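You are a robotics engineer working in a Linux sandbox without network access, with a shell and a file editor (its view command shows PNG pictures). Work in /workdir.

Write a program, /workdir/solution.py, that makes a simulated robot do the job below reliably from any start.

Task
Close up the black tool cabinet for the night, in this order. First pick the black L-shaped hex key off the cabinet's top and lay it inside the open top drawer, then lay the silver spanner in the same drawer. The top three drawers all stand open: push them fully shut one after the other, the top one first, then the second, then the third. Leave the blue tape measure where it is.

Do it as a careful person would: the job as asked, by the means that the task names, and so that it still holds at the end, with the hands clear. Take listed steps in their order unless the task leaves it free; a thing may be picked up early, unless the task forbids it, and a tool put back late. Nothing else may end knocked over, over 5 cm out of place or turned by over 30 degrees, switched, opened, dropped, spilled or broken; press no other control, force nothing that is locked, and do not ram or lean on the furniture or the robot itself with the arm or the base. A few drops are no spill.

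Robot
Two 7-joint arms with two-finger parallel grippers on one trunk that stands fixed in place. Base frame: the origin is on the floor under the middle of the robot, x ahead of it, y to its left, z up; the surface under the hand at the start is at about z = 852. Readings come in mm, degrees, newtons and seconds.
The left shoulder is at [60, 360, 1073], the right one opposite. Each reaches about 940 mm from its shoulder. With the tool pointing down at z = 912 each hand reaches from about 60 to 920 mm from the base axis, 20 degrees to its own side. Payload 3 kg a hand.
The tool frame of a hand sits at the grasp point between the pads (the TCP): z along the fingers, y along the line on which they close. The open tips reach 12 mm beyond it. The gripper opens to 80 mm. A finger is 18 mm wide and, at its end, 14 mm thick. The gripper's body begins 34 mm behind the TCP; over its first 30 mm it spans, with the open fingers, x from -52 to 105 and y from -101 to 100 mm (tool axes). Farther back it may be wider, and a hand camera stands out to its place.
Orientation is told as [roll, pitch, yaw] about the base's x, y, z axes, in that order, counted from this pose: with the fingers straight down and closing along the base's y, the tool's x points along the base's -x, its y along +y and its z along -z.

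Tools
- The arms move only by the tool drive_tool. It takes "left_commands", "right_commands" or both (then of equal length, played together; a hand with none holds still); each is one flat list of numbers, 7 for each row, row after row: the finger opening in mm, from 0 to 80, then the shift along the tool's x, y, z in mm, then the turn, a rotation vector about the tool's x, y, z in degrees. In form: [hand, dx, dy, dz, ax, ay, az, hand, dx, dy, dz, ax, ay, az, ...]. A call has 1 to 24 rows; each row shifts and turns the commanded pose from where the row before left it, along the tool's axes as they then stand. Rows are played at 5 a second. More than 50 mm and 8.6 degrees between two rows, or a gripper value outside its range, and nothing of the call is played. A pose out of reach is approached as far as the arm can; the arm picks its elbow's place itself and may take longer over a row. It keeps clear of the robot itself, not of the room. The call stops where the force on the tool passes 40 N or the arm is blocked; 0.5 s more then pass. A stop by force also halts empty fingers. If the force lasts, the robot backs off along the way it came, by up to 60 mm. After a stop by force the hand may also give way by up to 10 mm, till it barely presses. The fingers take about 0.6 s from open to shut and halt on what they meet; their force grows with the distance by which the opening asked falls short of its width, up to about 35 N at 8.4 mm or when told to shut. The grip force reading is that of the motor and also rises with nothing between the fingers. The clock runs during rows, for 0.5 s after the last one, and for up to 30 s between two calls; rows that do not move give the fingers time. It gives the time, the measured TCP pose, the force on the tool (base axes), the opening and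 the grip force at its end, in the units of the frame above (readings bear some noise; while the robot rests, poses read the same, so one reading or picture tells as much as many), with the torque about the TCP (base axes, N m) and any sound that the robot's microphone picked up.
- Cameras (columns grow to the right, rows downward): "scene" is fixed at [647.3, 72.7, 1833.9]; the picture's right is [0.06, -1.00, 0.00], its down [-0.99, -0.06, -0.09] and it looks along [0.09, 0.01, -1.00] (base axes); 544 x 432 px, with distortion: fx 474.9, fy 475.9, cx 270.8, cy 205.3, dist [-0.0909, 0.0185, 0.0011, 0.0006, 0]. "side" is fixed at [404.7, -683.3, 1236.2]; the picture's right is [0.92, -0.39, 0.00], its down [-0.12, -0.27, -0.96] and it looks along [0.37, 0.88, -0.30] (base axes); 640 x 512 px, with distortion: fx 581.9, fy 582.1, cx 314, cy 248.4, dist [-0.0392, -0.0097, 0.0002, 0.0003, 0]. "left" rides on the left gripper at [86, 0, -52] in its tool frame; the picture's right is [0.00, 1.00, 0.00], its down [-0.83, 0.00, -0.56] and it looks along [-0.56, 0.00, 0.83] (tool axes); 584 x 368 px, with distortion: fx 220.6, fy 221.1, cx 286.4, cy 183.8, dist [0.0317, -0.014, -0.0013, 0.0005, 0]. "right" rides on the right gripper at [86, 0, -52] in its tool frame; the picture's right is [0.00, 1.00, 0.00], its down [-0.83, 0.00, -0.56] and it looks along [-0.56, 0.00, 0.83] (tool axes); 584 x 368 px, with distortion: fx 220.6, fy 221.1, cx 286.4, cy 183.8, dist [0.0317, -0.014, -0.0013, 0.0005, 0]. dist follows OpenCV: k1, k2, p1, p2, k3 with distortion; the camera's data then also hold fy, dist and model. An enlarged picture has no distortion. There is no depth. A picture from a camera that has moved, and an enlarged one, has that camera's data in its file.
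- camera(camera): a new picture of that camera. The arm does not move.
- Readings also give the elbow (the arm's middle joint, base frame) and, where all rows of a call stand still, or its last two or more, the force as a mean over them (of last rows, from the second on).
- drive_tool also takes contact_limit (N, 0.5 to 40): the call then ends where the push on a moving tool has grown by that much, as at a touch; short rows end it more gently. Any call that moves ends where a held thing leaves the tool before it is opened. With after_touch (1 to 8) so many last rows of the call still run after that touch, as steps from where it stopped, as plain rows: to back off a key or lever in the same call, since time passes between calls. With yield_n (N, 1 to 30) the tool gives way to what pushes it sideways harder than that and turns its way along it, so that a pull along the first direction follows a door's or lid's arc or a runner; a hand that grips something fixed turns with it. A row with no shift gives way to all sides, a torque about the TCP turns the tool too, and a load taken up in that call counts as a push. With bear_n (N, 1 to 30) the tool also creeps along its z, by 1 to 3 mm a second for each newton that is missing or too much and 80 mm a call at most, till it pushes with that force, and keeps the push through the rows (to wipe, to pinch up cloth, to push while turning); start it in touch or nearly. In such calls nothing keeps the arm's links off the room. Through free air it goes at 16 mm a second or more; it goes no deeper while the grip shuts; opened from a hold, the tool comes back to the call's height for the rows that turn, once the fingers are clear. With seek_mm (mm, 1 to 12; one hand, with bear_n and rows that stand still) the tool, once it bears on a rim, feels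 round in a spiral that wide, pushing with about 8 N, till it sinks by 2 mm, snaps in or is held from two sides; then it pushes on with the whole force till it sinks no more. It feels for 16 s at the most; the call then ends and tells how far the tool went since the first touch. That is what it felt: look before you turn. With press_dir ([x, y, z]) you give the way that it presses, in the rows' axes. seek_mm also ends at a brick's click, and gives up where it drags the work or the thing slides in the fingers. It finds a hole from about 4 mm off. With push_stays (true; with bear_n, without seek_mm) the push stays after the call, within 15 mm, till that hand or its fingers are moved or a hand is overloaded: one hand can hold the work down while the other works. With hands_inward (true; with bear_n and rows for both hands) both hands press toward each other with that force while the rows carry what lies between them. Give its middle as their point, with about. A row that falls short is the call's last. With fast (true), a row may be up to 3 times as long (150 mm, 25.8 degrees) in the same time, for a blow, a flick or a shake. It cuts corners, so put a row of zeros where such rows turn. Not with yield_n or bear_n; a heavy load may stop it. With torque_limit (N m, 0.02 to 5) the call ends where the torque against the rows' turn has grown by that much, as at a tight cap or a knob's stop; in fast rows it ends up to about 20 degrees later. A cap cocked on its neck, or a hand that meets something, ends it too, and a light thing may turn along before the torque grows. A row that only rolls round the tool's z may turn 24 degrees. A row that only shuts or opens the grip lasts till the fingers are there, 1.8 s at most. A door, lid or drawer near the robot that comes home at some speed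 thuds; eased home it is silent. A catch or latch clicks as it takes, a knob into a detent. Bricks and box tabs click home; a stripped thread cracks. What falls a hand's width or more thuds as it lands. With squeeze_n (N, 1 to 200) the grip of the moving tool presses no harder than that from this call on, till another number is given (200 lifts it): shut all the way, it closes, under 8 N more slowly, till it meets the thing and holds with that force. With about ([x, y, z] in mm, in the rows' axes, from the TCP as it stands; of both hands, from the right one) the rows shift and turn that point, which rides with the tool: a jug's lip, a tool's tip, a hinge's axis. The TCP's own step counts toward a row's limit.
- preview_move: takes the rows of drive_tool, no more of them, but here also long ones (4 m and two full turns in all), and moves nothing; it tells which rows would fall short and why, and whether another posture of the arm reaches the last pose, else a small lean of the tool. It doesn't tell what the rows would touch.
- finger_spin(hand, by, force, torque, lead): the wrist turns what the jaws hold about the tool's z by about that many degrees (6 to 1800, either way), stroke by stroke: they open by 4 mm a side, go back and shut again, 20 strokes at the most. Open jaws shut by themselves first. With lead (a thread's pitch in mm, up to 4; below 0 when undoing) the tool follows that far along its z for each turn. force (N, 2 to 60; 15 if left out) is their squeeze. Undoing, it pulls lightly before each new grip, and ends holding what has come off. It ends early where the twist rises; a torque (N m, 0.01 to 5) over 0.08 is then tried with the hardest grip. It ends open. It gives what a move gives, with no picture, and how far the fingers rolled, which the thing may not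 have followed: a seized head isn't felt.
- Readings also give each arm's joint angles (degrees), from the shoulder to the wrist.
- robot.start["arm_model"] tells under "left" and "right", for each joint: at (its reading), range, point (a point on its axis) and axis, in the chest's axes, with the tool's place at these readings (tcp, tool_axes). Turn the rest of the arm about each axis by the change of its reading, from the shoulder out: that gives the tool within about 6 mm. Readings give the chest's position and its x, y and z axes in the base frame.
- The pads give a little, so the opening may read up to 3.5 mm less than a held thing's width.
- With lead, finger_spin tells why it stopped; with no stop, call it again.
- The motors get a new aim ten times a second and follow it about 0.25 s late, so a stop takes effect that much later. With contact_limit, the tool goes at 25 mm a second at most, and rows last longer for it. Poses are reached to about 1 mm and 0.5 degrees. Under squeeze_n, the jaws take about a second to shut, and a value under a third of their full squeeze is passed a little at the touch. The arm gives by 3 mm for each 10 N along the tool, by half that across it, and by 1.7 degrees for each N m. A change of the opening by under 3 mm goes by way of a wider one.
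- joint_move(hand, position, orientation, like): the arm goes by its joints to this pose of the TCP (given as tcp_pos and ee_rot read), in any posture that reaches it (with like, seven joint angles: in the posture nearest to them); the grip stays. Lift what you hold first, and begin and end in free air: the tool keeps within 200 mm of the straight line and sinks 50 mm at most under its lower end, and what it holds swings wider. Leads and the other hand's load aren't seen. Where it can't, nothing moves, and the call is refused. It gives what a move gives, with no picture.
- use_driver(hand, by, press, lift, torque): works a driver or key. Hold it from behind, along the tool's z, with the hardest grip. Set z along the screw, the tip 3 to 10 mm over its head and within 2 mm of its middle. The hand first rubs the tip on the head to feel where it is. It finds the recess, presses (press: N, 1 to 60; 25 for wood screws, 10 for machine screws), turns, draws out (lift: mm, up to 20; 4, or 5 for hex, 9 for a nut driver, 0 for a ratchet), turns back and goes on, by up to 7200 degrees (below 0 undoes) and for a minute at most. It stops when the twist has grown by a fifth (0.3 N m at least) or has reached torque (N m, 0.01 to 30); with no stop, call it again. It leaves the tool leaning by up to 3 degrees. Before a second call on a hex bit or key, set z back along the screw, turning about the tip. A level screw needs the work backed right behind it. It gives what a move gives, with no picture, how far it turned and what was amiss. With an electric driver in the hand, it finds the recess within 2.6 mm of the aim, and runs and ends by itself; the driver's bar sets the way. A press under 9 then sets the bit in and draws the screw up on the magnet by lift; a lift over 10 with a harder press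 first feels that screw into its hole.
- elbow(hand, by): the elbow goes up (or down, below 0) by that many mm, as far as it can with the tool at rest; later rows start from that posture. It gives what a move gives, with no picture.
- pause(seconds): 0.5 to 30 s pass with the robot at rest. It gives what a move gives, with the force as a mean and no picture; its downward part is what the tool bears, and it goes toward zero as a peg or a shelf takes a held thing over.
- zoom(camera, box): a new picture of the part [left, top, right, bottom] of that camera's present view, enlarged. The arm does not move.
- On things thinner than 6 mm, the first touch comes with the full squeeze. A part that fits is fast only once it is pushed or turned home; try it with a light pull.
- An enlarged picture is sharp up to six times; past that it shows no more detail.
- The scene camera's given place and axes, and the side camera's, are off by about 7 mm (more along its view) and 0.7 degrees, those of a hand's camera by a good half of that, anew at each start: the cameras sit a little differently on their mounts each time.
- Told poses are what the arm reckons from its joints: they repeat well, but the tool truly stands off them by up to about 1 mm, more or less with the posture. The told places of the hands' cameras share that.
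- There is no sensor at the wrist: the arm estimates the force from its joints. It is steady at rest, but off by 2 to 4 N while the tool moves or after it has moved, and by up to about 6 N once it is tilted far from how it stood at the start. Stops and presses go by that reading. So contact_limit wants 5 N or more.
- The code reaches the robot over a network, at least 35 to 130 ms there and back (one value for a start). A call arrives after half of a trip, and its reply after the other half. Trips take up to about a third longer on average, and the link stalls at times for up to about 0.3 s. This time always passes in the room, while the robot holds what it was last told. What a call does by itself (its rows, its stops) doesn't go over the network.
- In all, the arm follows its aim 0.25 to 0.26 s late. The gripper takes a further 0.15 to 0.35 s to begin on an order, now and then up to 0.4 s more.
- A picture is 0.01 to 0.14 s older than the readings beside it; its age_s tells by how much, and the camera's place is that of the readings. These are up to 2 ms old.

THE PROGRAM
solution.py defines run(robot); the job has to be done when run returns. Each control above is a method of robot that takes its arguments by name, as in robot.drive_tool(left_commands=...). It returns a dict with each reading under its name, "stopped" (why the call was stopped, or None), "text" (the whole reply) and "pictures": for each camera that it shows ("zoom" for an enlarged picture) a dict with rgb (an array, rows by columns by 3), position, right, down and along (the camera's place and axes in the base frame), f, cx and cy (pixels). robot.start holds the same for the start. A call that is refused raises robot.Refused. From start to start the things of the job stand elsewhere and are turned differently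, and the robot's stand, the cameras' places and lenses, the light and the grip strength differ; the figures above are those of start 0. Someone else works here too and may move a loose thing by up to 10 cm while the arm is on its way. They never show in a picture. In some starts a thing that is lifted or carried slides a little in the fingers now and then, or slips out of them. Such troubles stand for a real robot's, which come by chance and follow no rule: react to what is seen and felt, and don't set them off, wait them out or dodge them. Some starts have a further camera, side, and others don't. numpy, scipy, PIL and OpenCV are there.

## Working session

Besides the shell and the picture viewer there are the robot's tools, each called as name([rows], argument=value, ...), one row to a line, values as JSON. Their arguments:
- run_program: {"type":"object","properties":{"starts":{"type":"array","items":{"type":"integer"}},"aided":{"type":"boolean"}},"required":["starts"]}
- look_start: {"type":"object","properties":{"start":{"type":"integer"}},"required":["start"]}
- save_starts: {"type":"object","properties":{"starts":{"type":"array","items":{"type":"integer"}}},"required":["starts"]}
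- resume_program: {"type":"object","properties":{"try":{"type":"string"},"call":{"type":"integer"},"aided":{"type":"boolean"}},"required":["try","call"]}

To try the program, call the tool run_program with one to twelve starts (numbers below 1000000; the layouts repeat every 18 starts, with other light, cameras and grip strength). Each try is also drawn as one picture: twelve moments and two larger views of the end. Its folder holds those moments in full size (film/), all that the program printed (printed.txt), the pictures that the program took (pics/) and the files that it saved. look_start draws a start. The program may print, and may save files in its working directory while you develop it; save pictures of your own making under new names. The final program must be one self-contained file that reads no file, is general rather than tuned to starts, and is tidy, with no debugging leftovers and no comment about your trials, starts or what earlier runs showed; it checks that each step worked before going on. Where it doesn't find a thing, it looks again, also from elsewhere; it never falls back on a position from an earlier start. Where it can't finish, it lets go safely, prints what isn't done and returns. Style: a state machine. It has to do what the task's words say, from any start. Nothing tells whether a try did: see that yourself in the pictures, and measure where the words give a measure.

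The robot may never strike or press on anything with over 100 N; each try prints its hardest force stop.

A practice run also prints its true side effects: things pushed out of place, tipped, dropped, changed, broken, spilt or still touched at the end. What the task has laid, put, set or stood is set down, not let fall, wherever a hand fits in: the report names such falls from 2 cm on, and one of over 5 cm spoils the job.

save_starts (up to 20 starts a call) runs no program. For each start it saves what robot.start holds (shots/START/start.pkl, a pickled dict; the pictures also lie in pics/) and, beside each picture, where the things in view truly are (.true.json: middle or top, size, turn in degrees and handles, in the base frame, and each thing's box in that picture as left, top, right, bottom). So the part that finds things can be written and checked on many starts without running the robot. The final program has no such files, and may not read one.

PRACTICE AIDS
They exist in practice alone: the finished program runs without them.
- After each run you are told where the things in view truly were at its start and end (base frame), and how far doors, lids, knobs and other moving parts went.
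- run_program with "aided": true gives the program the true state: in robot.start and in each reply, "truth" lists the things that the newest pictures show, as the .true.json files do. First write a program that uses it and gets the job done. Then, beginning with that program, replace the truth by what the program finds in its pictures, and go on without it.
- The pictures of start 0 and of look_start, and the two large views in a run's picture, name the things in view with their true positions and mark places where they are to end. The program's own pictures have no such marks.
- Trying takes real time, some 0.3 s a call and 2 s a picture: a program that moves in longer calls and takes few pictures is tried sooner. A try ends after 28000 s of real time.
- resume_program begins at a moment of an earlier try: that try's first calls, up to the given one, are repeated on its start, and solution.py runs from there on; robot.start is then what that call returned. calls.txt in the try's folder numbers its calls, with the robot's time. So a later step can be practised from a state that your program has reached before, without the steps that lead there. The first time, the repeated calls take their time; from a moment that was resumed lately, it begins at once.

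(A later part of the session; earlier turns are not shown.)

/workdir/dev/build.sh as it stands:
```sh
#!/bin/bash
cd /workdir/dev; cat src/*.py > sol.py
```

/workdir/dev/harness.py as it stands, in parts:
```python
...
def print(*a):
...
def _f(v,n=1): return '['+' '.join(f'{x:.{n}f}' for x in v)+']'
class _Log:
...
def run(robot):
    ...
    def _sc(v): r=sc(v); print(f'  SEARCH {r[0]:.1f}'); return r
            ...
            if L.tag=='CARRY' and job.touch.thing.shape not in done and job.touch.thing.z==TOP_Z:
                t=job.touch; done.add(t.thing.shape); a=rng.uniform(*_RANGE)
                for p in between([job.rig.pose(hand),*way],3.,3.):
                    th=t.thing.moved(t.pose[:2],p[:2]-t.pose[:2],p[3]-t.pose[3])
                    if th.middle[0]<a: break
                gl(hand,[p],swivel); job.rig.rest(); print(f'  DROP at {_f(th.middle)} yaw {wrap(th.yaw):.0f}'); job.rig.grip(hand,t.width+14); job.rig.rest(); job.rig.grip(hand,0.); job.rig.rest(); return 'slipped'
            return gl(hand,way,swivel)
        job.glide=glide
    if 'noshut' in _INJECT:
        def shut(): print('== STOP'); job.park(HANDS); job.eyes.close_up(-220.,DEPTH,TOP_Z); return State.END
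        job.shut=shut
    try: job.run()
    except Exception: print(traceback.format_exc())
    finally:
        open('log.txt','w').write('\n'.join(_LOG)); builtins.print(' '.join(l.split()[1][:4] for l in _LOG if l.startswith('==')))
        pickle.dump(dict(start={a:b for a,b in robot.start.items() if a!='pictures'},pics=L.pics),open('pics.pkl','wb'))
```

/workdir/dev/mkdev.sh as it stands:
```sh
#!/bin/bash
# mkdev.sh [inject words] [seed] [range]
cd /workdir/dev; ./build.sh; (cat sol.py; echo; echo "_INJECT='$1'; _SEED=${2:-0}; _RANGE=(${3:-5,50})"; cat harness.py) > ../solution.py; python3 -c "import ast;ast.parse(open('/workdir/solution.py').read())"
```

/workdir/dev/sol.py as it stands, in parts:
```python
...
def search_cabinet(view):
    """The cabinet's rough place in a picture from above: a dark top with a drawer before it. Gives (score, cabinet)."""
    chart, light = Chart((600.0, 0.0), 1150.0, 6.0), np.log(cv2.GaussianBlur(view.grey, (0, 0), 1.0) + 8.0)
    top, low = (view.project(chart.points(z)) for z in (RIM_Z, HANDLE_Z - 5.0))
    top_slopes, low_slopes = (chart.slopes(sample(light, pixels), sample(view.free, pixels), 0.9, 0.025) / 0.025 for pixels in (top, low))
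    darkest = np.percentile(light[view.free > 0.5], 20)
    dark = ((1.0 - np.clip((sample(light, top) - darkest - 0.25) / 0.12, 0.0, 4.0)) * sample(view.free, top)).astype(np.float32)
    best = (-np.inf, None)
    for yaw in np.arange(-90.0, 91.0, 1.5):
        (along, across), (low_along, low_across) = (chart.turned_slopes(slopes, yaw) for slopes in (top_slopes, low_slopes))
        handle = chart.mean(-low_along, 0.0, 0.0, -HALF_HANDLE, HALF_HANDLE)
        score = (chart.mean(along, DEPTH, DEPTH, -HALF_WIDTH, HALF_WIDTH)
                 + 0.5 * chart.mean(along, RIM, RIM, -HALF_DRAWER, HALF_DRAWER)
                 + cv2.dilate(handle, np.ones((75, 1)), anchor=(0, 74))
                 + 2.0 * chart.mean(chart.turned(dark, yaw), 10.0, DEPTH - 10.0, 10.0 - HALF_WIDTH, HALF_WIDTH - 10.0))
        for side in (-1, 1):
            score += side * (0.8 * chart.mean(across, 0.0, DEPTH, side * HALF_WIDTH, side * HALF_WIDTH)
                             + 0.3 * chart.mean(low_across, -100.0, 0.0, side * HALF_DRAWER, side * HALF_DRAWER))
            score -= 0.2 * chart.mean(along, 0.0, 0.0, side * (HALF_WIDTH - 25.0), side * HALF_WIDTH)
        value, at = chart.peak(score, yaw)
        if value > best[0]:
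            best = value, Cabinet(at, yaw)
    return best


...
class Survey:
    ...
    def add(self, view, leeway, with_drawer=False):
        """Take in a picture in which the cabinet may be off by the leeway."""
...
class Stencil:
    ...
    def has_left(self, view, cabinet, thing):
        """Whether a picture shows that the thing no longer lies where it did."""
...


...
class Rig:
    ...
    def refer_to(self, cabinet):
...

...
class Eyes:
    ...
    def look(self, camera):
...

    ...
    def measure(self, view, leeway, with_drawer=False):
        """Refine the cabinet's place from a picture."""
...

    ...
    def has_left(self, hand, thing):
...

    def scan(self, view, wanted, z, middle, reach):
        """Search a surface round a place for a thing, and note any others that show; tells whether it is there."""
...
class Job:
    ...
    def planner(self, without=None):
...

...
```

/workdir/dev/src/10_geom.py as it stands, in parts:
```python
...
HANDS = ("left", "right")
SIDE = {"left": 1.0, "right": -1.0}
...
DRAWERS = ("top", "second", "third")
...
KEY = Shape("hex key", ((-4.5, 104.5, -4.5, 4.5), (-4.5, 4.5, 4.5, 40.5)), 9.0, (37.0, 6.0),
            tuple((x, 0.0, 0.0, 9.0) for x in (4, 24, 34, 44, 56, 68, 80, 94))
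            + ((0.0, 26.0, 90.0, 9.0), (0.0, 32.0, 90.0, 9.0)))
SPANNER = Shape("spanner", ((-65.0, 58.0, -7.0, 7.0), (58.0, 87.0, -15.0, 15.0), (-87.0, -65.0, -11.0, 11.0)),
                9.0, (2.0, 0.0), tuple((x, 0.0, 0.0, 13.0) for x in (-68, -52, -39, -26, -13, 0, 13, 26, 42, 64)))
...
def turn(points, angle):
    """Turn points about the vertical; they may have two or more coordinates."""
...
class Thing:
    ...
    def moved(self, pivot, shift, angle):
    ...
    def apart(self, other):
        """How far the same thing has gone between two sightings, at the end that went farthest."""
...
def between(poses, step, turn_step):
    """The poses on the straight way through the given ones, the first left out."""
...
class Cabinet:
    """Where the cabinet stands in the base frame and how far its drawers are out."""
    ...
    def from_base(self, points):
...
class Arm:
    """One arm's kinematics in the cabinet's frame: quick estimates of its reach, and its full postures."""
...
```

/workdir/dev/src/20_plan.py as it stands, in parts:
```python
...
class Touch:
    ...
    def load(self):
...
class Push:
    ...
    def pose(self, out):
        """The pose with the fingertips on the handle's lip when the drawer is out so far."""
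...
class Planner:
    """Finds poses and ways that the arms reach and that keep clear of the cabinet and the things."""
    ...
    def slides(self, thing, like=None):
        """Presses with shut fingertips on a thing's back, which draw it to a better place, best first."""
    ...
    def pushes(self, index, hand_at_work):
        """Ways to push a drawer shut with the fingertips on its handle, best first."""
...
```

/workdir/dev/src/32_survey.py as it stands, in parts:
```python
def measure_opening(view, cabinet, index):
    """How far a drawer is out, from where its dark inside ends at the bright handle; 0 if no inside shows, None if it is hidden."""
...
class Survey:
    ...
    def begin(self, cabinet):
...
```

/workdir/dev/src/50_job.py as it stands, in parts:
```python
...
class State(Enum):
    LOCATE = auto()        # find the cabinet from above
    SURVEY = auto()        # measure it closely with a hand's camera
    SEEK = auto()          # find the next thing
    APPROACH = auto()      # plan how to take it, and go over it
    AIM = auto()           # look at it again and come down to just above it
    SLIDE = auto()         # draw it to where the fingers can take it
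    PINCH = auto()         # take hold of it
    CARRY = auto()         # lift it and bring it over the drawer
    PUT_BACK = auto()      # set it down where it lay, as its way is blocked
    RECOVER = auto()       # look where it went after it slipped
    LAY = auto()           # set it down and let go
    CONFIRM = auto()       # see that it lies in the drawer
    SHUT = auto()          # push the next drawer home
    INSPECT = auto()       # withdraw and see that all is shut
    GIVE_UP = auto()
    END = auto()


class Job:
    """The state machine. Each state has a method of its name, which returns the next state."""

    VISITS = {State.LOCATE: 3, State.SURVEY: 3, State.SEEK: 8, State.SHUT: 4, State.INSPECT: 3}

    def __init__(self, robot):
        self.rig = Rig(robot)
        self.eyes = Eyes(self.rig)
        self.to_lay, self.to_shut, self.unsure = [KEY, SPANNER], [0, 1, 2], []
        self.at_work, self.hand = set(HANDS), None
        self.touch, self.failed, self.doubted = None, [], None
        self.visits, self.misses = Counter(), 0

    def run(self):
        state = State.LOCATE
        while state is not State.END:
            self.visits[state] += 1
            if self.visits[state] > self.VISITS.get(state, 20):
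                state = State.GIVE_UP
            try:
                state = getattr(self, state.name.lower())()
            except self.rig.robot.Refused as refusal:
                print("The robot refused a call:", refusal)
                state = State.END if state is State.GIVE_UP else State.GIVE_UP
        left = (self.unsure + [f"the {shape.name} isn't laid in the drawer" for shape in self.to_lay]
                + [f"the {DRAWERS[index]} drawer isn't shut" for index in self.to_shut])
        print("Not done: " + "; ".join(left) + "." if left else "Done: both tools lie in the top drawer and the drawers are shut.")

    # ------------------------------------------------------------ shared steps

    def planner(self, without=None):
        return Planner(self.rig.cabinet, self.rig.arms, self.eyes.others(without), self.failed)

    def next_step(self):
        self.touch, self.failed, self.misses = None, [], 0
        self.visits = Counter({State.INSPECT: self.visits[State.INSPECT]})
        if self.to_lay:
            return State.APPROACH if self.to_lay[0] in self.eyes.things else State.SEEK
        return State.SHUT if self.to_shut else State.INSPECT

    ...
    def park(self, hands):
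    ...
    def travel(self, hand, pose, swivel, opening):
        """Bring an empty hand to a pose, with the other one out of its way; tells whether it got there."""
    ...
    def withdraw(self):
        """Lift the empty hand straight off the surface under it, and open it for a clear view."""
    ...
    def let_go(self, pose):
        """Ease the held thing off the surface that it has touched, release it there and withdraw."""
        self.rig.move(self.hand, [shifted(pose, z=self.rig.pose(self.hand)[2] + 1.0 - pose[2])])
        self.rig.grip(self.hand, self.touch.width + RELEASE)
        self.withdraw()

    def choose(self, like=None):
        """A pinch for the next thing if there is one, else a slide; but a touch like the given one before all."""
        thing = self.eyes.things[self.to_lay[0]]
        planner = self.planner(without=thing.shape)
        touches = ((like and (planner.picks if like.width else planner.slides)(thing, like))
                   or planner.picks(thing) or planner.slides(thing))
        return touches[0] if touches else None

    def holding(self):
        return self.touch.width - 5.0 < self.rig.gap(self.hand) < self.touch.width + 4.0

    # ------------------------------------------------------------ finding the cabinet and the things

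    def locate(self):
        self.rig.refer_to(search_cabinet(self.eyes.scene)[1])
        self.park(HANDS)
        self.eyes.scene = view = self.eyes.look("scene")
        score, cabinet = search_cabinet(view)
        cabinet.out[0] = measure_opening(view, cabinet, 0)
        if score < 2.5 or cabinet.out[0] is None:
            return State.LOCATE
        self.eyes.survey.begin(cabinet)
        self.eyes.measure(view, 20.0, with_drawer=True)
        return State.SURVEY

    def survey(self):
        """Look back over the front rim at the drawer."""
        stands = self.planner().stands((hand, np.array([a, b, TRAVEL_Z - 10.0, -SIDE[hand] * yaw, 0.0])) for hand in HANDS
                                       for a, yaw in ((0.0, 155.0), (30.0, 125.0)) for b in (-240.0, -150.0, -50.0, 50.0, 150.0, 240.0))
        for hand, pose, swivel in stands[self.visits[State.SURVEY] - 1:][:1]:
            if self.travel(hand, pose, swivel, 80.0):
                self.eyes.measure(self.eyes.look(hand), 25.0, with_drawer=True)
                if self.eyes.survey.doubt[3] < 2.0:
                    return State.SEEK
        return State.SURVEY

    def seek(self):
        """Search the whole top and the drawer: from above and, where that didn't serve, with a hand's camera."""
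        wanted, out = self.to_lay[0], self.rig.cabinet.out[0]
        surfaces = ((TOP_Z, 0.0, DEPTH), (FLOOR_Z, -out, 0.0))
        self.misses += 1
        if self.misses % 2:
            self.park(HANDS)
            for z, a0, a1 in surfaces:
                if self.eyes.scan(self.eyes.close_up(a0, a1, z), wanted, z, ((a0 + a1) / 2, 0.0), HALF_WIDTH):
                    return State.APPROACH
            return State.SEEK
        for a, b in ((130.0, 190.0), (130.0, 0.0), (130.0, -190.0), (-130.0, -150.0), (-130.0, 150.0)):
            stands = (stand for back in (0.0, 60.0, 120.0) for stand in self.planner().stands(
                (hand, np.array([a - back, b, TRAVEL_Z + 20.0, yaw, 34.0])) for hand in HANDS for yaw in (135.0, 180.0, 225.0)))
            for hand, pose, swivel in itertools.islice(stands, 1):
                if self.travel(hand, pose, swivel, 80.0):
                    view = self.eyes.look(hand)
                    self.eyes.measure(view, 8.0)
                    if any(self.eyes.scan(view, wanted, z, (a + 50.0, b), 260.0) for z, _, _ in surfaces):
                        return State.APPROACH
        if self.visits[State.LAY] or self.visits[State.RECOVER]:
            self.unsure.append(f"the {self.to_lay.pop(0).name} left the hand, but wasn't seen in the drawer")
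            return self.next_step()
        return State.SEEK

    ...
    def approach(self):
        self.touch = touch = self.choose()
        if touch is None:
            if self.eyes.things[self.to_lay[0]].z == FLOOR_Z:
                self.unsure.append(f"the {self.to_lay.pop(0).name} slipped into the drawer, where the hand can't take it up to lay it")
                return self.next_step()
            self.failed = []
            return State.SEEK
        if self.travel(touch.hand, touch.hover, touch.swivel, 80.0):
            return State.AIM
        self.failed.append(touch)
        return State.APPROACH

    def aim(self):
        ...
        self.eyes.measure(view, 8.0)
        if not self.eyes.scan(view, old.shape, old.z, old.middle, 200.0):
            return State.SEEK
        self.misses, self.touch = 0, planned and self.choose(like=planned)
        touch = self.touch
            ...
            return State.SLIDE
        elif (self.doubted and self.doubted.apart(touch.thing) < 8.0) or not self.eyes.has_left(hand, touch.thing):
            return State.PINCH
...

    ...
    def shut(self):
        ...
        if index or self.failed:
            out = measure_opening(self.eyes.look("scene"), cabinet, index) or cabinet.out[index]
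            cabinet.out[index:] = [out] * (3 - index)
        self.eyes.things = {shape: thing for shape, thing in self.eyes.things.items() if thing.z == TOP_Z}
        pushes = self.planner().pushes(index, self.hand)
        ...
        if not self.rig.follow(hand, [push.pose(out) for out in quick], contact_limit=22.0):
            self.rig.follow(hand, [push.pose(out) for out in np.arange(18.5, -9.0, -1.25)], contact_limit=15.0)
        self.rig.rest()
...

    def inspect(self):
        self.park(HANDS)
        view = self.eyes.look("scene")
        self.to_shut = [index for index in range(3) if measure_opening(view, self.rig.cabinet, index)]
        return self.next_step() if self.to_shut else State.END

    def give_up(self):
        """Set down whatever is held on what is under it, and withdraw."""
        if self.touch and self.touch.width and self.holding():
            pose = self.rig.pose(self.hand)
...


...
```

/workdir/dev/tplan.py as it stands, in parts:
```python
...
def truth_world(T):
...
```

```bash
cd /workdir/dev && python3 - <<'E'
p='src/32_survey.py'; s=open(p).read()
s=s.replace('''a dark top with a drawer before it. Gives (score, cabinet)."""''','''a dark top with a drawer toward the robot. Gives (score, cabinet)."""''')
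s=s.replace("    best = (-np.inf, None)\n    for yaw in np.arange(-90.0","    best = (-np.inf, Cabinet(np.array([2000.0, 0.0]), 0.0))\n    for yaw in np.arange(-90.0")
s=s.replace("        if value > best[0]:\n            best = value, Cabinet(at, yaw)","        if value > best[0] and turn(at, -yaw)[0] > 300.0:\n            best = value, Cabinet(at, yaw)")
open(p,'w').write(s)

p='src/50_job.py'; s=open(p).read()
s=s.replace('''    LOCATE = auto()        # find the cabinet from above''','''    LOCATE = auto()        # find the cabinet''')
s=s.replace("VISITS = {State.LOCATE: 3, State.SURVEY: 3, State.SEEK: 8, State.SHUT: 4, State.INSPECT: 3}","VISITS = {State.LOCATE: 3, State.SURVEY: 3, State.SEEK: 8, State.SHUT: 4}")
s=s.replace("self.to_lay, self.to_shut, self.unsure = [KEY, SPANNER], [0, 1, 2], []","self.to_lay, self.to_shut, self.mishaps = [KEY, SPANNER], [0, 1, 2], []")
s=s.replace("self.visits, self.misses = Counter(), 0\n\n","self.visits, self.misses, self.inspections = Counter(), 0, 0\n\n")
old=s[s.index("            except self.rig.robot.Refused as refusal:"):s.index("    # ------------------------------------------------------------ shared steps")]
s=s.replace(old,'''            except Exception as trouble:
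                print(f"Step {state.name} broke off: {trouble!r}")
                state = State.END if state is State.GIVE_UP else State.GIVE_UP
        left = ([f"the {shape.name} isn't laid in the drawer" for shape in self.to_lay]
                + [f"the {DRAWERS[index]} drawer isn't shut" for index in self.to_shut])
        if left:
            print("Not done: " + "; ".join(left) + ".", *self.mishaps)
        else:
            print("The three drawers are shut.", *(self.mishaps or ["The hex key and the spanner are laid in the top one."]))

''')
s=s.replace('''        self.touch, self.failed, self.misses = None, [], 0
        self.visits = Counter({State.INSPECT: self.visits[State.INSPECT]})
''','''        self.touch, self.failed, self.doubted = None, [], None
        self.visits, self.misses = Counter(), 0
''')
old=s[s.index("    def locate(self):"):s.index("    def survey(self):")]
s=s.replace(old,'''    def locate(self):
        """Look from above and, where that didn't serve, with one hand's camera and then with the other's."""
        camera = ("scene", *HANDS)[self.visits[State.LOCATE] - 1]
        if camera == "scene":
            self.rig.refer_to(search_cabinet(self.eyes.scene)[1])
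            self.park(HANDS)
        else:
            lookout = [*self.rig.cabinet.from_base((400.0, 180.0 * SIDE[camera], 1230.0)), -self.rig.cabinet.yaw, 0.0]
            self.travel(camera, np.array(lookout), 0.0, 80.0)
        view = self.eyes.look(camera)
        score, cabinet = search_cabinet(view)
        cabinet.out[0] = measure_opening(view, cabinet, 0)
        if score < 2.5 or not cabinet.out[0]:
            return State.LOCATE
        self.eyes.survey.begin(cabinet)
        self.eyes.measure(view, 20.0 if camera == "scene" else 30.0, with_drawer=True)
        return State.SURVEY

''')
s=s.replace('''self.unsure.append(f"the {self.to_lay.pop(0).name} left the hand, but wasn't seen in the drawer")''','''self.mishaps.append(f"The {self.to_lay.pop(0).name} left the hand and wasn't seen again; it may not be in the drawer.")''')
s=s.replace('''self.unsure.append(f"the {self.to_lay.pop(0).name} slipped into the drawer, where the hand can't take it up to lay it")''','''self.mishaps.append(f"The {self.to_lay.pop(0).name} slipped into the top drawer and lies where it fell, out of the hand's reach.")''')
s=s.replace('''    # ------------------------------------------------------------ finding the cabinet and the things
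''','''    def borne_out(self, thing):
        """Whether a new sighting puts the thing where a doubted one did."""
        return self.doubted is not None and self.doubted is not thing and self.doubted.apart(thing) < 8.0

    # ------------------------------------------------------------ finding the cabinet and the things
''')
s=s.replace('''        if not self.eyes.scan(view, old.shape, old.z, old.middle, 200.0):
            return State.SEEK
''','''        if not self.eyes.scan(view, old.shape, old.z, old.middle, 200.0) and not self.borne_out(old):
            self.doubted = old
            return State.SEEK
''')
s=s.replace("elif (self.doubted and self.doubted.apart(touch.thing) < 8.0) or not self.eyes.has_left(hand, touch.thing):","elif self.borne_out(touch.thing) or not self.eyes.has_left(hand, touch.thing):")
s=s.replace('''        self.withdraw()
        self.failed.append(touch)
        return State.AIM

    def carry''','''        self.withdraw()
        self.failed.append(touch)
        self.doubted = touch.thing
        return State.AIM

    def carry''')
s=s.replace('''            out = measure_opening(self.eyes.look("scene"), cabinet, index) or cabinet.out[index]
            cabinet.out[index:] = [out] * (3 - index)
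''','''            cabinet.out[index] = measure_opening(self.eyes.look("scene"), cabinet, index) or cabinet.out[index]
''')
s=s.replace("np.arange(18.5, -9.0, -1.25)","np.arange(18.5, -11.0, -1.25)")
old=s[s.index("    def inspect(self):"):s.index("    def give_up(self):")]
s=s.replace(old,'''    def inspect(self):
        self.park(HANDS)
        view, cabinet = self.eyes.look("scene"), self.rig.cabinet
        cabinet.out = [measure_opening(view, cabinet, index) or 0.0 for index in range(3)]
        self.to_shut = [index for index in range(3) if cabinet.out[index]]
        self.inspections += 1
        return self.next_step() if self.to_shut and self.inspections < 3 else State.END

''')
open(p,'w').write(s)
E
./build.sh; python3 - <<'E'
import sys; sys.path.insert(0,'/workdir/dev')
from tplan import *
for s in range(18):
    d,T=load(s); cab,th=truth_world(T); arms={h:Arm(h,d,cab) for h in HANDS}; o=[]
    for k in (1,2):
        r=[]
        for out in ([0,100,100],[0,100,220]) if k==1 else ([0,0,100],[0,0,220]):
            cab.out=out; p=Planner(cab,arms,[]).pushes(k,'left'); r.append(p and (p[0].hand[0],int(p[0].b),p[0].pitches,round(p[0].cost)))
        o.append(r[0]==r[1] or r)
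    print(s,o)
E
```

```text
0 [True, [('l', 0, (-45.0, -55.0), 18), ('l', 0, (-45.0, -55.0), 33)]]
1 [True, [('l', -150, (-45.0, -55.0), 22), ('l', -150, (-35.0, -45.0), 31)]]
2 [True, [('l', -50, (-45.0, -55.0), 19), ('l', -100, (-45.0, -45.0), 26)]]
3 [[('l', -50, (-45.0, -55.0), 14), ('l', -100, (-45.0, -55.0), 15)], [('l', -50, (-35.0, -45.0), 17), ('l', -50, (-45.0, -55.0), 37)]]
4 [True, [('l', -150, (-45.0, -55.0), 22), ('l', -200, (-45.0, -45.0), 29)]]
5 [[('l', 0, (-35.0, -55.0), 14), ('l', 0, (-25.0, -45.0), 14)], [('l', 100, (-25.0, -45.0), 22), ('l', 100, (-25.0, -45.0), 42)]]
6 [True, [('l', -50, (-45.0, -55.0), 21), ('l', -200, (-45.0, -55.0), 36)]]
7 [True, [('l', 0, (-25.0, -45.0), 16), ('l', 50, (-25.0, -45.0), 34)]]
8 [True, [('l', 0, (-45.0, -55.0), 19), ('l', -100, (-45.0, -55.0), 33)]]
9 [True, [('l', -150, (-45.0, -55.0), 22), ('l', -200, (-45.0, -45.0), 29)]]
10 [True, [('l', -50, (-45.0, -55.0), 19), ('l', -50, (-35.0, -45.0), 28)]]
11 [True, [('l', -150, (-45.0, -55.0), 22), ('l', -200, (-45.0, -45.0), 29)]]
12 [True, [('l', -50, (-45.0, -55.0), 19), ('l', -100, (-45.0, -45.0), 26)]]
13 [True, [('l', -200, (-45.0, -55.0), 24), ('l', -200, (-45.0, -45.0), 31)]]
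14 [True, [('l', -150, (-45.0, -55.0), 22), ('l', -200, (-45.0, -45.0), 29)]]
15 [True, [('l', 0, (-45.0, -55.0), 16), ('l', 0, (-35.0, -45.0), 25)]]
16 [True, [('l', -100, (-45.0, -55.0), 20), ('l', -100, (-35.0, -45.0), 29)]]
17 [True, [('l', 0, (-25.0, -45.0), 16), ('l', 50, (-25.0, -45.0), 34)]]
```

```bash
cd /workdir/dev && python3 - <<'E'
p='harness.py'; s=open(p).read()
s=s.replace("    if 'noshut' in _INJECT:\n","""    if 'locate' in _INJECT:
        def _sc2(v):
            r=_sc(v)
            return (0.,r[1]) if v.camera=='scene' or (v.camera=='left' and skip) else r
        skip=rng.random()<.4; globals().update(search_cabinet=_sc2)
    if 'far' in _INJECT:
        slid=set(); sl=job.slide; ch2=job.choose
        def slide(): slid.add(job.to_lay[0]); return sl()
        def choose2(like=None):
            if job.to_lay[0] in slid: return ch2(like)
            th=job.eyes.things[job.to_lay[0]]; P=job.planner(without=th.shape); fb=P.fit_body
            P.fit_body=lambda t: (t.width or (t.pose[4]==48 and np.linalg.norm(t.pose[:2]-th.middle)>(55 if th.shape is SPANNER else 28))) and fb(t)
            hv=P.havens; P.havens=lambda t: [h for h in hv(t.moved(t.middle,np.array([-40.,0]),0.)) if np.linalg.norm(h[1].middle-t.middle)>30]
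            g=(like and P.slides(th,like)) or P.slides(th)
            if not g: slid.add(job.to_lay[0]); return ch2(like)
            g=g[0]; print('  PLAN forced',g.hand,_f(g.pose,0),'->',_f(g.way[0],0),_f(th.middle,0),f'{th.yaw:.0f}'); return g
        job.slide=slide; job.choose=choose2
    if 'putback' in _INJECT:
        gl2=job.glide
        def glide2(hand,way,swivel):
            if L.tag=='CARRY' and job.touch.thing.shape not in done:
                done.add(job.touch.thing.shape); ps=between([job.rig.pose(hand),*way],10.,5.); gl2(hand,[ps[int(rng.uniform(.1,.99)*len(ps))]],swivel)
                if job.touch.thing.shape is SPANNER: raise ValueError('injected')
                return 'blocked'
            return gl2(hand,way,swivel)
        job.glide=glide2
    if 'noshut' in _INJECT:
""")
open(p,'w').write(s)
E
./mkdev.sh "locate far putback noshut" 1
```

```text
(no output)
```

run_program(starts=[3,13,16,17,8,4], aided=true)

```text
start 3: the program ran to its end; ended at 334 s after 215 calls; force stops 0; side effects: spanner was dropped, not set down; spanner was let fall 8 cm into its place; picture: runs/011_start3/film.png
truly, at the start (base frame, mm): large hex key middle [918.0, 264.0, 965.0], turned 133.0 degrees; top tool cabinet drawer inside top [781.0, 0.0, 852.0], turned -90.0 degrees; spanner middle [857.0, -38.0, 964.0], turned 112.0 degrees; top tool cabinet drawer middle [691.0, 0.0, 872.0], slid to 220.0 (shut 0.0, open 375.0); second tool cabinet drawer middle [811.0, 0.0, 779.0], slid to 100.0 (shut 0.0, open 375.0); third tool cabinet drawer middle [811.0, 0.0, 685.0], slid to 100.0 (shut 0.0, open 375.0)
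truly, at the end (base frame, mm): large hex key middle [698.0, 124.0, 857.0], turned 138.0 degrees; top tool cabinet drawer inside top [781.0, 0.0, 852.0], turned -90.0 degrees; spanner middle [748.0, -200.0, 856.0], turned 60.0 degrees; top tool cabinet drawer middle [691.0, 0.0, 872.0], slid to 220.0 (shut 0.0, open 375.0); second tool cabinet drawer middle [811.0, 0.0, 779.0], slid to 100.0 (shut 0.0, open 375.0); third tool cabinet drawer middle [811.0, 0.0, 685.0], slid to 100.0 (shut 0.0, open 375.0)
truly, parts that move: top tool cabinet drawer slides from 0 (shut) to 375 (open) mm: 220 at the start, 220 to 220 on the way, 220 at the end; second tool cabinet drawer slides from 0 (shut) to 375 (open) mm: 100 at the start, 100 to 100 on the way, 100 at the end; third tool cabinet drawer slides from 0 (shut) to 375 (open) mm: 100 at the start, 100 to 100 on the way, 100 at the end; fourth tool cabinet drawer slides from 0 (shut) to 375 (open) mm: 0 at the start, 0 to 0 on the way, 0 at the end
Step CARRY broke off: ValueError('injected')
Not done: the spanner isn't laid in the drawer; the top drawer isn't shut; the second drawer isn't shut; the third drawer isn't shut.
LOCA LOCA LOCA SURV SEEK APPR AIM SLID AIM APPR AIM PINC CARR PUT_ AIM APPR AIM AIM PINC CARR LAY CONF APPR AIM SEEK APPR AIM SLID AIM APPR AIM PINC CARR GIVE

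start 13: the program ran to its end; ended at 53 s after 38 calls; force stops 0; side effects: none; picture: runs/011_start13/film.png
truly, at the start (base frame, mm): large hex key middle [953.0, 199.0, 965.0], turned 18.0 degrees; top tool cabinet drawer inside top [681.0, 50.0, 852.0], turned -90.0 degrees; spanner middle [789.0, -111.0, 964.0], turned -168.0 degrees; top tool cabinet drawer middle [591.0, 50.0, 872.0], slid to 220.0 (shut 0.0, open 375.0); second tool cabinet drawer middle [711.0, 50.0, 779.0], slid to 100.0 (shut 0.0, open 375.0); tape measure middle [930.0, -39.0, 993.0], turned 180.0 degrees
truly, at the end (base frame, mm): large hex key middle [953.0, 199.0, 965.0], turned 18.0 degrees; top tool cabinet drawer inside top [681.0, 50.0, 852.0], turned -90.0 degrees; spanner middle [789.0, -111.0, 964.0], turned -168.0 degrees; top tool cabinet drawer middle [591.0, 50.0, 872.0], slid to 220.0 (shut 0.0, open 375.0); second tool cabinet drawer middle [711.0, 50.0, 779.0], slid to 100.0 (shut 0.0, open 375.0); third tool cabinet drawer middle [711.0, 50.0, 685.0], slid to 100.0 (shut 0.0, open 375.0)
truly, parts that move: top tool cabinet drawer slides from 0 (shut) to 375 (open) mm: 220 at the start, 220 to 220 on the way, 220 at the end; second tool cabinet drawer slides from 0 (shut) to 375 (open) mm: 100 at the start, 100 to 100 on the way, 100 at the end; third tool cabinet drawer slides from 0 (shut) to 375 (open) mm: 100 at the start, 100 to 100 on the way, 100 at the end
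Not done: the hex key isn't laid in the drawer; the spanner isn't laid in the drawer; the top drawer isn't shut; the second drawer isn't shut; the third drawer isn't shut.
LOCA LOCA SURV SURV SURV GIVE

start 16: the program ran to its end; ended at 333 s after 205 calls; force stops 0; side effects: spanner was let fall 2 cm into its place; picture: runs/011_start16/film.png
truly, at the start (base frame, mm): large hex key middle [882.0, 82.0, 965.0], turned -111.0 degrees; top tool cabinet drawer inside top [731.0, 0.0, 852.0], turned -90.0 degrees; spanner middle [908.0, -146.0, 964.0], turned 105.0 degrees; top tool cabinet drawer middle [641.0, 0.0, 872.0], slid to 220.0 (shut 0.0, open 375.0); second tool cabinet drawer middle [761.0, 0.0, 779.0], slid to 100.0 (shut 0.0, open 375.0); third tool cabinet drawer middle [761.0, 0.0, 685.0], slid to 100.0 (shut 0.0, open 375.0)
truly, at the end (base frame, mm): large hex key middle [643.0, 114.0, 857.0], turned -108.0 degrees; top tool cabinet drawer inside top [731.0, 0.0, 852.0], turned -90.0 degrees; spanner middle [630.0, -161.0, 856.0], turned -154.0 degrees; top tool cabinet drawer middle [641.0, 0.0, 872.0], slid to 220.0 (shut 0.0, open 375.0); second tool cabinet drawer middle [761.0, 0.0, 779.0], slid to 100.0 (shut 0.0, open 375.0); third tool cabinet drawer middle [761.0, 0.0, 685.0], slid to 100.0 (shut 0.0, open 375.0)
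truly, parts that move: top tool cabinet drawer slides from 0 (shut) to 375 (open) mm: 220 at the start, 220 to 220 on the way, 220 at the end; second tool cabinet drawer slides from 0 (shut) to 375 (open) mm: 100 at the start, 100 to 100 on the way, 100 at the end; third tool cabinet drawer slides from 0 (shut) to 375 (open) mm: 100 at the start, 100 to 100 on the way, 100 at the end; fourth tool cabinet drawer slides from 0 (shut) to 375 (open) mm: 0 at the start, 0 to 0 on the way, 0 at the end
Step CARRY broke off: ValueError('injected')
Not done: the spanner isn't laid in the drawer; the top drawer isn't shut; the second drawer isn't shut; the third drawer isn't shut.
LOCA LOCA SURV SURV SEEK APPR SEEK APPR AIM PINC CARR PUT_ AIM APPR AIM SLID AIM APPR AIM PINC CARR LAY CONF APPR AIM SLID AIM APPR AIM PINC CARR GIVE

start 17: the program ran to its end; ended at 264 s after 170 calls; force stops 0; side effects: none; picture: runs/011_start17/film.png
truly, at the start (base frame, mm): large hex key middle [808.0, -348.0, 965.0], turned 24.0 degrees; top tool cabinet drawer inside top [623.0, -340.0, 852.0], turned -135.0 degrees; spanner middle [696.0, -588.0, 964.0], turned -56.0 degrees; top tool cabinet drawer middle [559.0, -277.0, 872.0], slid to 220.0 (shut 0.0, open 375.0); second tool cabinet drawer middle [644.0, -361.0, 779.0], slid to 100.0 (shut 0.0, open 375.0); third tool cabinet drawer middle [644.0, -361.0, 685.0], slid to 100.0 (shut 0.0, open 375.0)
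truly, at the end (base frame, mm): large hex key middle [635.0, -172.0, 857.0], turned 27.0 degrees; top tool cabinet drawer inside top [623.0, -340.0, 852.0], turned -135.0 degrees; spanner middle [605.0, -465.0, 969.0], turned -36.0 degrees; top tool cabinet drawer middle [559.0, -277.0, 872.0], slid to 220.0 (shut 0.0, open 375.0); second tool cabinet drawer middle [644.0, -361.0, 779.0], slid to 100.0 (shut 0.0, open 375.0); third tool cabinet drawer middle [644.0, -361.0, 685.0], slid to 100.0 (shut 0.0, open 375.0)
truly, parts that move: top tool cabinet drawer slides from 0 (shut) to 375 (open) mm: 220 at the start, 220 to 220 on the way, 220 at the end; second tool cabinet drawer slides from 0 (shut) to 375 (open) mm: 100 at the start, 100 to 100 on the way, 100 at the end; third tool cabinet drawer slides from 0 (shut) to 375 (open) mm: 100 at the start, 100 to 100 on the way, 100 at the end; fourth tool cabinet drawer slides from 0 (shut) to 375 (open) mm: 0 at the start, 0 to 0 on the way, 0 at the end
Step CARRY broke off: ValueError('injected')
Not done: the spanner isn't laid in the drawer; the top drawer isn't shut; the second drawer isn't shut; the third drawer isn't shut.
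LOCA LOCA LOCA SURV SEEK APPR AIM SLID AIM APPR AIM PINC CARR PUT_ AIM APPR AIM PINC CARR LAY CONF APPR AIM SLID AIM APPR AIM PINC CARR GIVE

start 8: the program ran to its end; ended at 261 s after 171 calls; force stops 0; side effects: none; picture: runs/011_start8/film.png
truly, at the start (base frame, mm): large hex key middle [647.0, 460.0, 965.0], turned 19.0 degrees; top tool cabinet drawer inside top [694.0, 270.0, 852.0], turned -45.0 degrees; spanner middle [894.0, 247.0, 964.0], turned -73.0 degrees; top tool cabinet drawer middle [630.0, 206.0, 872.0], slid to 220.0 (shut 0.0, open 375.0); second tool cabinet drawer middle [715.0, 291.0, 779.0], slid to 100.0 (shut 0.0, open 375.0); third tool cabinet drawer middle [715.0, 291.0, 685.0], slid to 100.0 (shut 0.0, open 375.0)
truly, at the end (base frame, mm): large hex key middle [578.0, 290.0, 857.0], turned 27.0 degrees; top tool cabinet drawer inside top [694.0, 270.0, 852.0], turned -45.0 degrees; spanner middle [800.0, 233.0, 969.0], turned -75.0 degrees; top tool cabinet drawer middle [630.0, 206.0, 872.0], slid to 220.0 (shut 0.0, open 375.0); second tool cabinet drawer middle [715.0, 291.0, 779.0], slid to 100.0 (shut 0.0, open 375.0); third tool cabinet drawer middle [715.0, 291.0, 685.0], slid to 100.0 (shut 0.0, open 375.0)
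truly, parts that move: top tool cabinet drawer slides from 0 (shut) to 375 (open) mm: 220 at the start, 220 to 220 on the way, 220 at the end; second tool cabinet drawer slides from 0 (shut) to 375 (open) mm: 100 at the start, 100 to 100 on the way, 100 at the end; third tool cabinet drawer slides from 0 (shut) to 375 (open) mm: 100 at the start, 100 to 100 on the way, 100 at the end; fourth tool cabinet drawer slides from 0 (shut) to 375 (open) mm: 0 at the start, 0 to 0 on the way, 0 at the end
Step CARRY broke off: ValueError('injected')
Not done: the spanner isn't laid in the drawer; the top drawer isn't shut; the second drawer isn't shut; the third drawer isn't shut.
LOCA LOCA SURV SEEK APPR AIM SLID AIM APPR AIM PINC CARR RECO APPR AIM PINC CARR LAY CONF APPR AIM APPR AIM SLID AIM SEEK APPR AIM PINC CARR GIVE

start 4: the program ran to its end; ended at 281 s after 183 calls; force stops 0; side effects: none; picture: runs/011_start4/film.png
truly, at the start (base frame, mm): large hex key middle [770.0, 107.0, 965.0], turned 108.0 degrees; top tool cabinet drawer inside top [681.0, 0.0, 852.0], turned -90.0 degrees; spanner middle [876.0, -46.0, 964.0], turned -33.0 degrees; top tool cabinet drawer middle [591.0, 0.0, 872.0], slid to 220.0 (shut 0.0, open 375.0); tape measure middle [901.0, 50.0, 993.0], turned 180.0 degrees
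truly, at the end (base frame, mm): large hex key middle [606.0, 65.0, 857.0], turned 162.0 degrees; top tool cabinet drawer inside top [681.0, 0.0, 852.0], turned -90.0 degrees; spanner middle [751.0, -187.0, 969.0], turned -21.0 degrees; top tool cabinet drawer middle [591.0, 0.0, 872.0], slid to 220.0 (shut 0.0, open 375.0); second tool cabinet drawer middle [711.0, 0.0, 779.0], slid to 100.0 (shut 0.0, open 375.0); third tool cabinet drawer middle [711.0, 0.0, 685.0], slid to 100.0 (shut 0.0, open 375.0)
truly, parts that move: top tool cabinet drawer slides from 0 (shut) to 375 (open) mm: 220 at the start, 220 to 220 on the way, 220 at the end; second tool cabinet drawer slides from 0 (shut) to 375 (open) mm: 100 at the start, 100 to 100 on the way, 100 at the end; third tool cabinet drawer slides from 0 (shut) to 375 (open) mm: 100 at the start, 100 to 100 on the way, 100 at the end
Step CARRY broke off: ValueError('injected')
Not done: the spanner isn't laid in the drawer; the top drawer isn't shut; the second drawer isn't shut; the third drawer isn't shut.
LOCA LOCA LOCA SURV SEEK APPR AIM SLID AIM APPR AIM PINC CARR PUT_ AIM APPR AIM PINC CARR LAY CONF APPR AIM SLID AIM APPR AIM PINC CARR GIVE
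```

```bash
cd /workdir/dev && for s in 3 13 16 17 8 4; do echo "######## $s"; grep -E "^==|CAB|SEARCH|OPENING" ../runs/011_start$s/log.txt | awk '/== SEEK/{exit} 1' | cut -c1-130;  grep -E "^==|FIND (hex|span)|PLAN|HAS_LEFT|TOUCH|REFUSED|preview|left the|blocked|passed|heard|CAB" ../runs/011_start$s/log.txt | grep -v "spanner s-\?0\.\|key s-\?0\.[0-4]" | grep -B1 -A5 "== SLIDE" | grep -v "==\|--" | cut -c1-130; done
```

```text
######## 3
== LOCATE t0 call0
  SEARCH 5.9
  SEARCH 5.9
  OPENING 0 237.0
== LOCATE t12 call9
  SEARCH 4.3
  OPENING 0 147.2775273663877
== LOCATE t19 call14
  SEARCH 4.7
  OPENING 0 210.0
  CAB [-5.7 0.0 0.3 -10.0] doubt [6.7 2.2 0.3 80.0] [26, 32] [-0.2 1.4 11.9 -0.2 0.0 -0.0]
== SURVEY t32 call23
  CAB [0.6 -0.2 0.1 -0.4] doubt [1.1 2.0 0.2 1.8] [20, 20] [2.5 -1.3 -3.0 -0.0 0.1 -0.1]
  PLAN forced left [160 213 984 -166 48] -> [89 200 984 -166 48] [155 258] 134
  TOUCH 0.3 F[-0.6 -0.4 1.1]
  CAB [0.4 -0.8 0.1 -0.2] doubt [0.9 0.9 0.1 1.7] [26, 9] [2.6 -1.3 -2.8 -0.1 0.0 -0.1]
  FIND hex key s3.5 [114 223] 134 z960 err[-3.1 4.5] 1.0
  PLAN forced right [51 22 984 172 48] -> [42 -147 984 150 48] [78 -36] 112
  TOUCH -3.6 F[-1.0 2.5 3.0]
  CAB [-0.7 0.6 -0.1 2.7] doubt [0.6 0.8 0.1 1.3] [26, 3] [0.3 -0.4 11.5 -0.3 0.0 0.1]
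  FIND spanner s4.7 [46 -213] 92 z960 err[-0.9 0.3] -0.2
######## 13
== LOCATE t0 call0
  SEARCH 5.1
  SEARCH 5.7
  OPENING 0 227.0
== LOCATE t14 call10
  SEARCH 4.4
  OPENING 0 180.2413259320126
  CAB [111.3 -116.0 89.2 -43.7] doubt [8.2 2.9 0.4 3.9] [26, 19] [-0.9 0.5 -0.4 0.0 0.0 0.0]
== SURVEY t21 call15
  CAB [92.9 -117.2 88.8 -40.6] doubt [3.0 2.5 0.3 3.5] [11, 7] [4.8 -5.7 -2.5 0.1 0.1 0.1]
== SURVEY t38 call27
  CAB [118.8 -115.3 89.2 -40.5] doubt [2.4 2.2 0.3 2.6] [11, 9] [4.7 -6.1 -2.5 0.1 0.0 -0.1]
== SURVEY t41 call30
== GIVE_UP t41 call30
######## 16
== LOCATE t0 call0
  SEARCH 5.1
  SEARCH 5.3
  OPENING 0 223.0
== LOCATE t13 call9
  SEARCH 4.5
  OPENING 0 208.0
  CAB [0.2 -1.0 -0.1 -12.0] doubt [6.2 2.3 0.3 80.0] [26, 32] [-1.1 0.0 1.0 -0.1 -0.2 -0.0]
== SURVEY t20 call14
  CAB [2.3 -1.7 -0.2 -6.9] doubt [1.2 2.2 0.2 2.5] [24, 20] [1.2 -1.0 6.0 -0.3 0.2 0.3]
== SURVEY t36 call25
  CAB [0.4 -0.6 -0.1 -1.2] doubt [0.6 1.3 0.1 1.1] [20, 19] [-1.3 0.1 1.0 -0.1 -0.1 -0.1]
  PLAN SLIDE left [141 105 984 -155 40] sw0.0 open0.0 cost25 -> [80 180 984 -155 40] n1 2.3s
  TOUCH 0.1 F[-0.6 -0.9 -0.2]
  CAB [0.5 -1.2 -0.1 -0.5] doubt [0.4 0.5 0.1 1.0] [26, 10] [-1.3 0.7 0.8 -0.1 -0.1 -0.0]
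  FIND hex key s3.8 [93 212] 254 z960 err[0.5 0.9] -0.2
  PLAN forced right [160 -85 984 166 48] -> [90 -112 984 144 48] [180 -145] 106
  TOUCH -3.3 F[-0.9 -3.0 3.9]
  CAB [0.9 -1.3 0.0 -0.4] doubt [0.4 0.5 0.1 1.0] [26, 9] [0.0 -1.8 5.7 -0.7 0.6 0.1]
  FIND spanner s4.5 [105 -176] 91 z960 err[-3.0 -2.1] 0.6
######## 17
== LOCATE t0 call0
  SEARCH 5.0
  SEARCH 5.0
  OPENING 0 226.0
== LOCATE t12 call9
  SEARCH 1.9
  OPENING 0 None
== LOCATE t20 call14
  SEARCH 4.4
  OPENING 0 208.0
  CAB [0.4 7.1 0.0 -12.0] doubt [3.9 4.0 0.3 80.0] [25, 21] [-2.5 0.3 -3.5 0.2 -0.0 0.2]
== SURVEY t32 call23
  CAB [1.0 4.5 0.3 1.6] doubt [1.3 1.3 0.3 1.5] [22, 19] [-2.3 0.3 -3.6 0.2 -0.1 0.1]
  PLAN forced right [112 83 984 130 48] -> [72 79 984 130 48] [145 109] 70
  TOUCH -0.6 F[-2.7 -1.3 -0.9]
  CAB [0.4 5.1 0.3 2.1] doubt [1.2 1.4 0.2 1.3] [26, 10] [-1.7 0.3 -3.2 0.2 -0.1 0.2]
  FIND hex key s3.3 [98 69] 70 z960 err[5.1 2.9] 0.9
  PLAN forced right [163 -114 984 -42 48] -> [119 -162 984 -42 48] [229 -126] 348
  TOUCH 0.1 F[0.6 2.2 -0.1]
  CAB [1.2 1.1 0.2 1.7] doubt [0.6 0.6 0.1 1.1] [26, 9] [-1.3 0.6 -3.4 0.3 -0.3 0.3]
  FIND spanner s4.3 [187 -170] 349 z960 err[1.1 0.6] -0.8
######## 8
== LOCATE t0 call0
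  SEARCH 5.4
  SEARCH 5.5
  OPENING 0 230.0
== LOCATE t13 call9
  SEARCH 4.9
  OPENING 0 208.0
  CAB [-2.5 -3.0 0.0 -12.0] doubt [2.3 3.3 0.3 80.0] [24, 33] [-3.1 1.9 4.9 -0.1 0.0 0.3]
== SURVEY t20 call14
  CAB [-1.3 -0.2 -0.1 -0.2] doubt [0.9 1.2 0.2 1.2] [12, 20] [-3.4 2.0 4.9 -0.0 0.2 0.2]
  PLAN forced left [66 193 984 -101 48] -> [140 206 984 -101 48] [91 161] 334
  TOUCH 0.3 F[1.6 0.3 1.8]
  CAB [-0.8 0.5 -0.1 0.2] doubt [0.7 0.6 0.1 1.1] [26, 14] [-3.5 2.1 4.6 -0.0 0.2 0.2]
  FIND hex key s4.4 [128 185] 334 z960 err[3.0 0.8] 0.1
  PLAN forced left [158 -98 984 -165 48] -> [117 -45 984 -165 48] [126 -158] 240
  TOUCH 0.2 F[0.1 -0.2 0.8]
  CAB [0.1 0.3 -0.0 1.0] doubt [0.6 0.4 0.1 1.1] [26, 4] [-3.4 2.0 4.7 -0.0 0.3 0.2]
  FIND spanner s3.7 [90 -105] 243 z960 err[-3.1 -0.9] -0.4
######## 4
== LOCATE t0 call0
  SEARCH 3.6
  SEARCH 4.1
  OPENING 0 235.0
== LOCATE t13 call10
  SEARCH 4.5
  OPENING 0 206.0
== LOCATE t20 call15
  SEARCH 5.0
  OPENING 0 215.0
  CAB [-0.9 -1.6 0.0 -5.0] doubt [5.0 1.9 0.3 80.0] [26, 33] [-0.9 -1.1 5.4 -0.1 0.0 0.1]
== SURVEY t33 call24
  CAB [-0.1 -1.9 -0.0 0.1] doubt [1.0 1.7 0.2 1.9] [22, 20] [-0.3 -0.8 -4.6 0.2 -0.0 -0.1]
  PLAN forced left [103 142 984 79 48] -> [61 139 984 79 48] [106 108] 109
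  TOUCH 0.5 F[0.5 0.0 -2.1]
  CAB [0.3 -2.1 -0.0 0.1] doubt [0.5 1.7 0.2 1.8] [26, 7] [-0.1 -0.3 -4.8 0.2 -0.0 -0.1]
  FIND spanner s4.4 [197 -45] 328 z960 err[1.0 -0.9] 0.8
  FIND hex key s3.1 [104 82] 126 z960 err[6.2 -4.2] -0.4
  PLAN forced right [151 -16 984 162 48] -> [97 -180 984 162 48] [199 -46] 327
  TOUCH -1.5 F[0.4 0.5 1.5]
  CAB [0.5 -2.2 0.0 2.4] doubt [0.5 0.7 0.1 1.5] [26, 8] [-1.5 -0.8 5.3 -0.1 0.0 -0.0]
  FIND spanner s4.6 [149 -194] 339 z960 err[1.2 -0.9] 0.3
```

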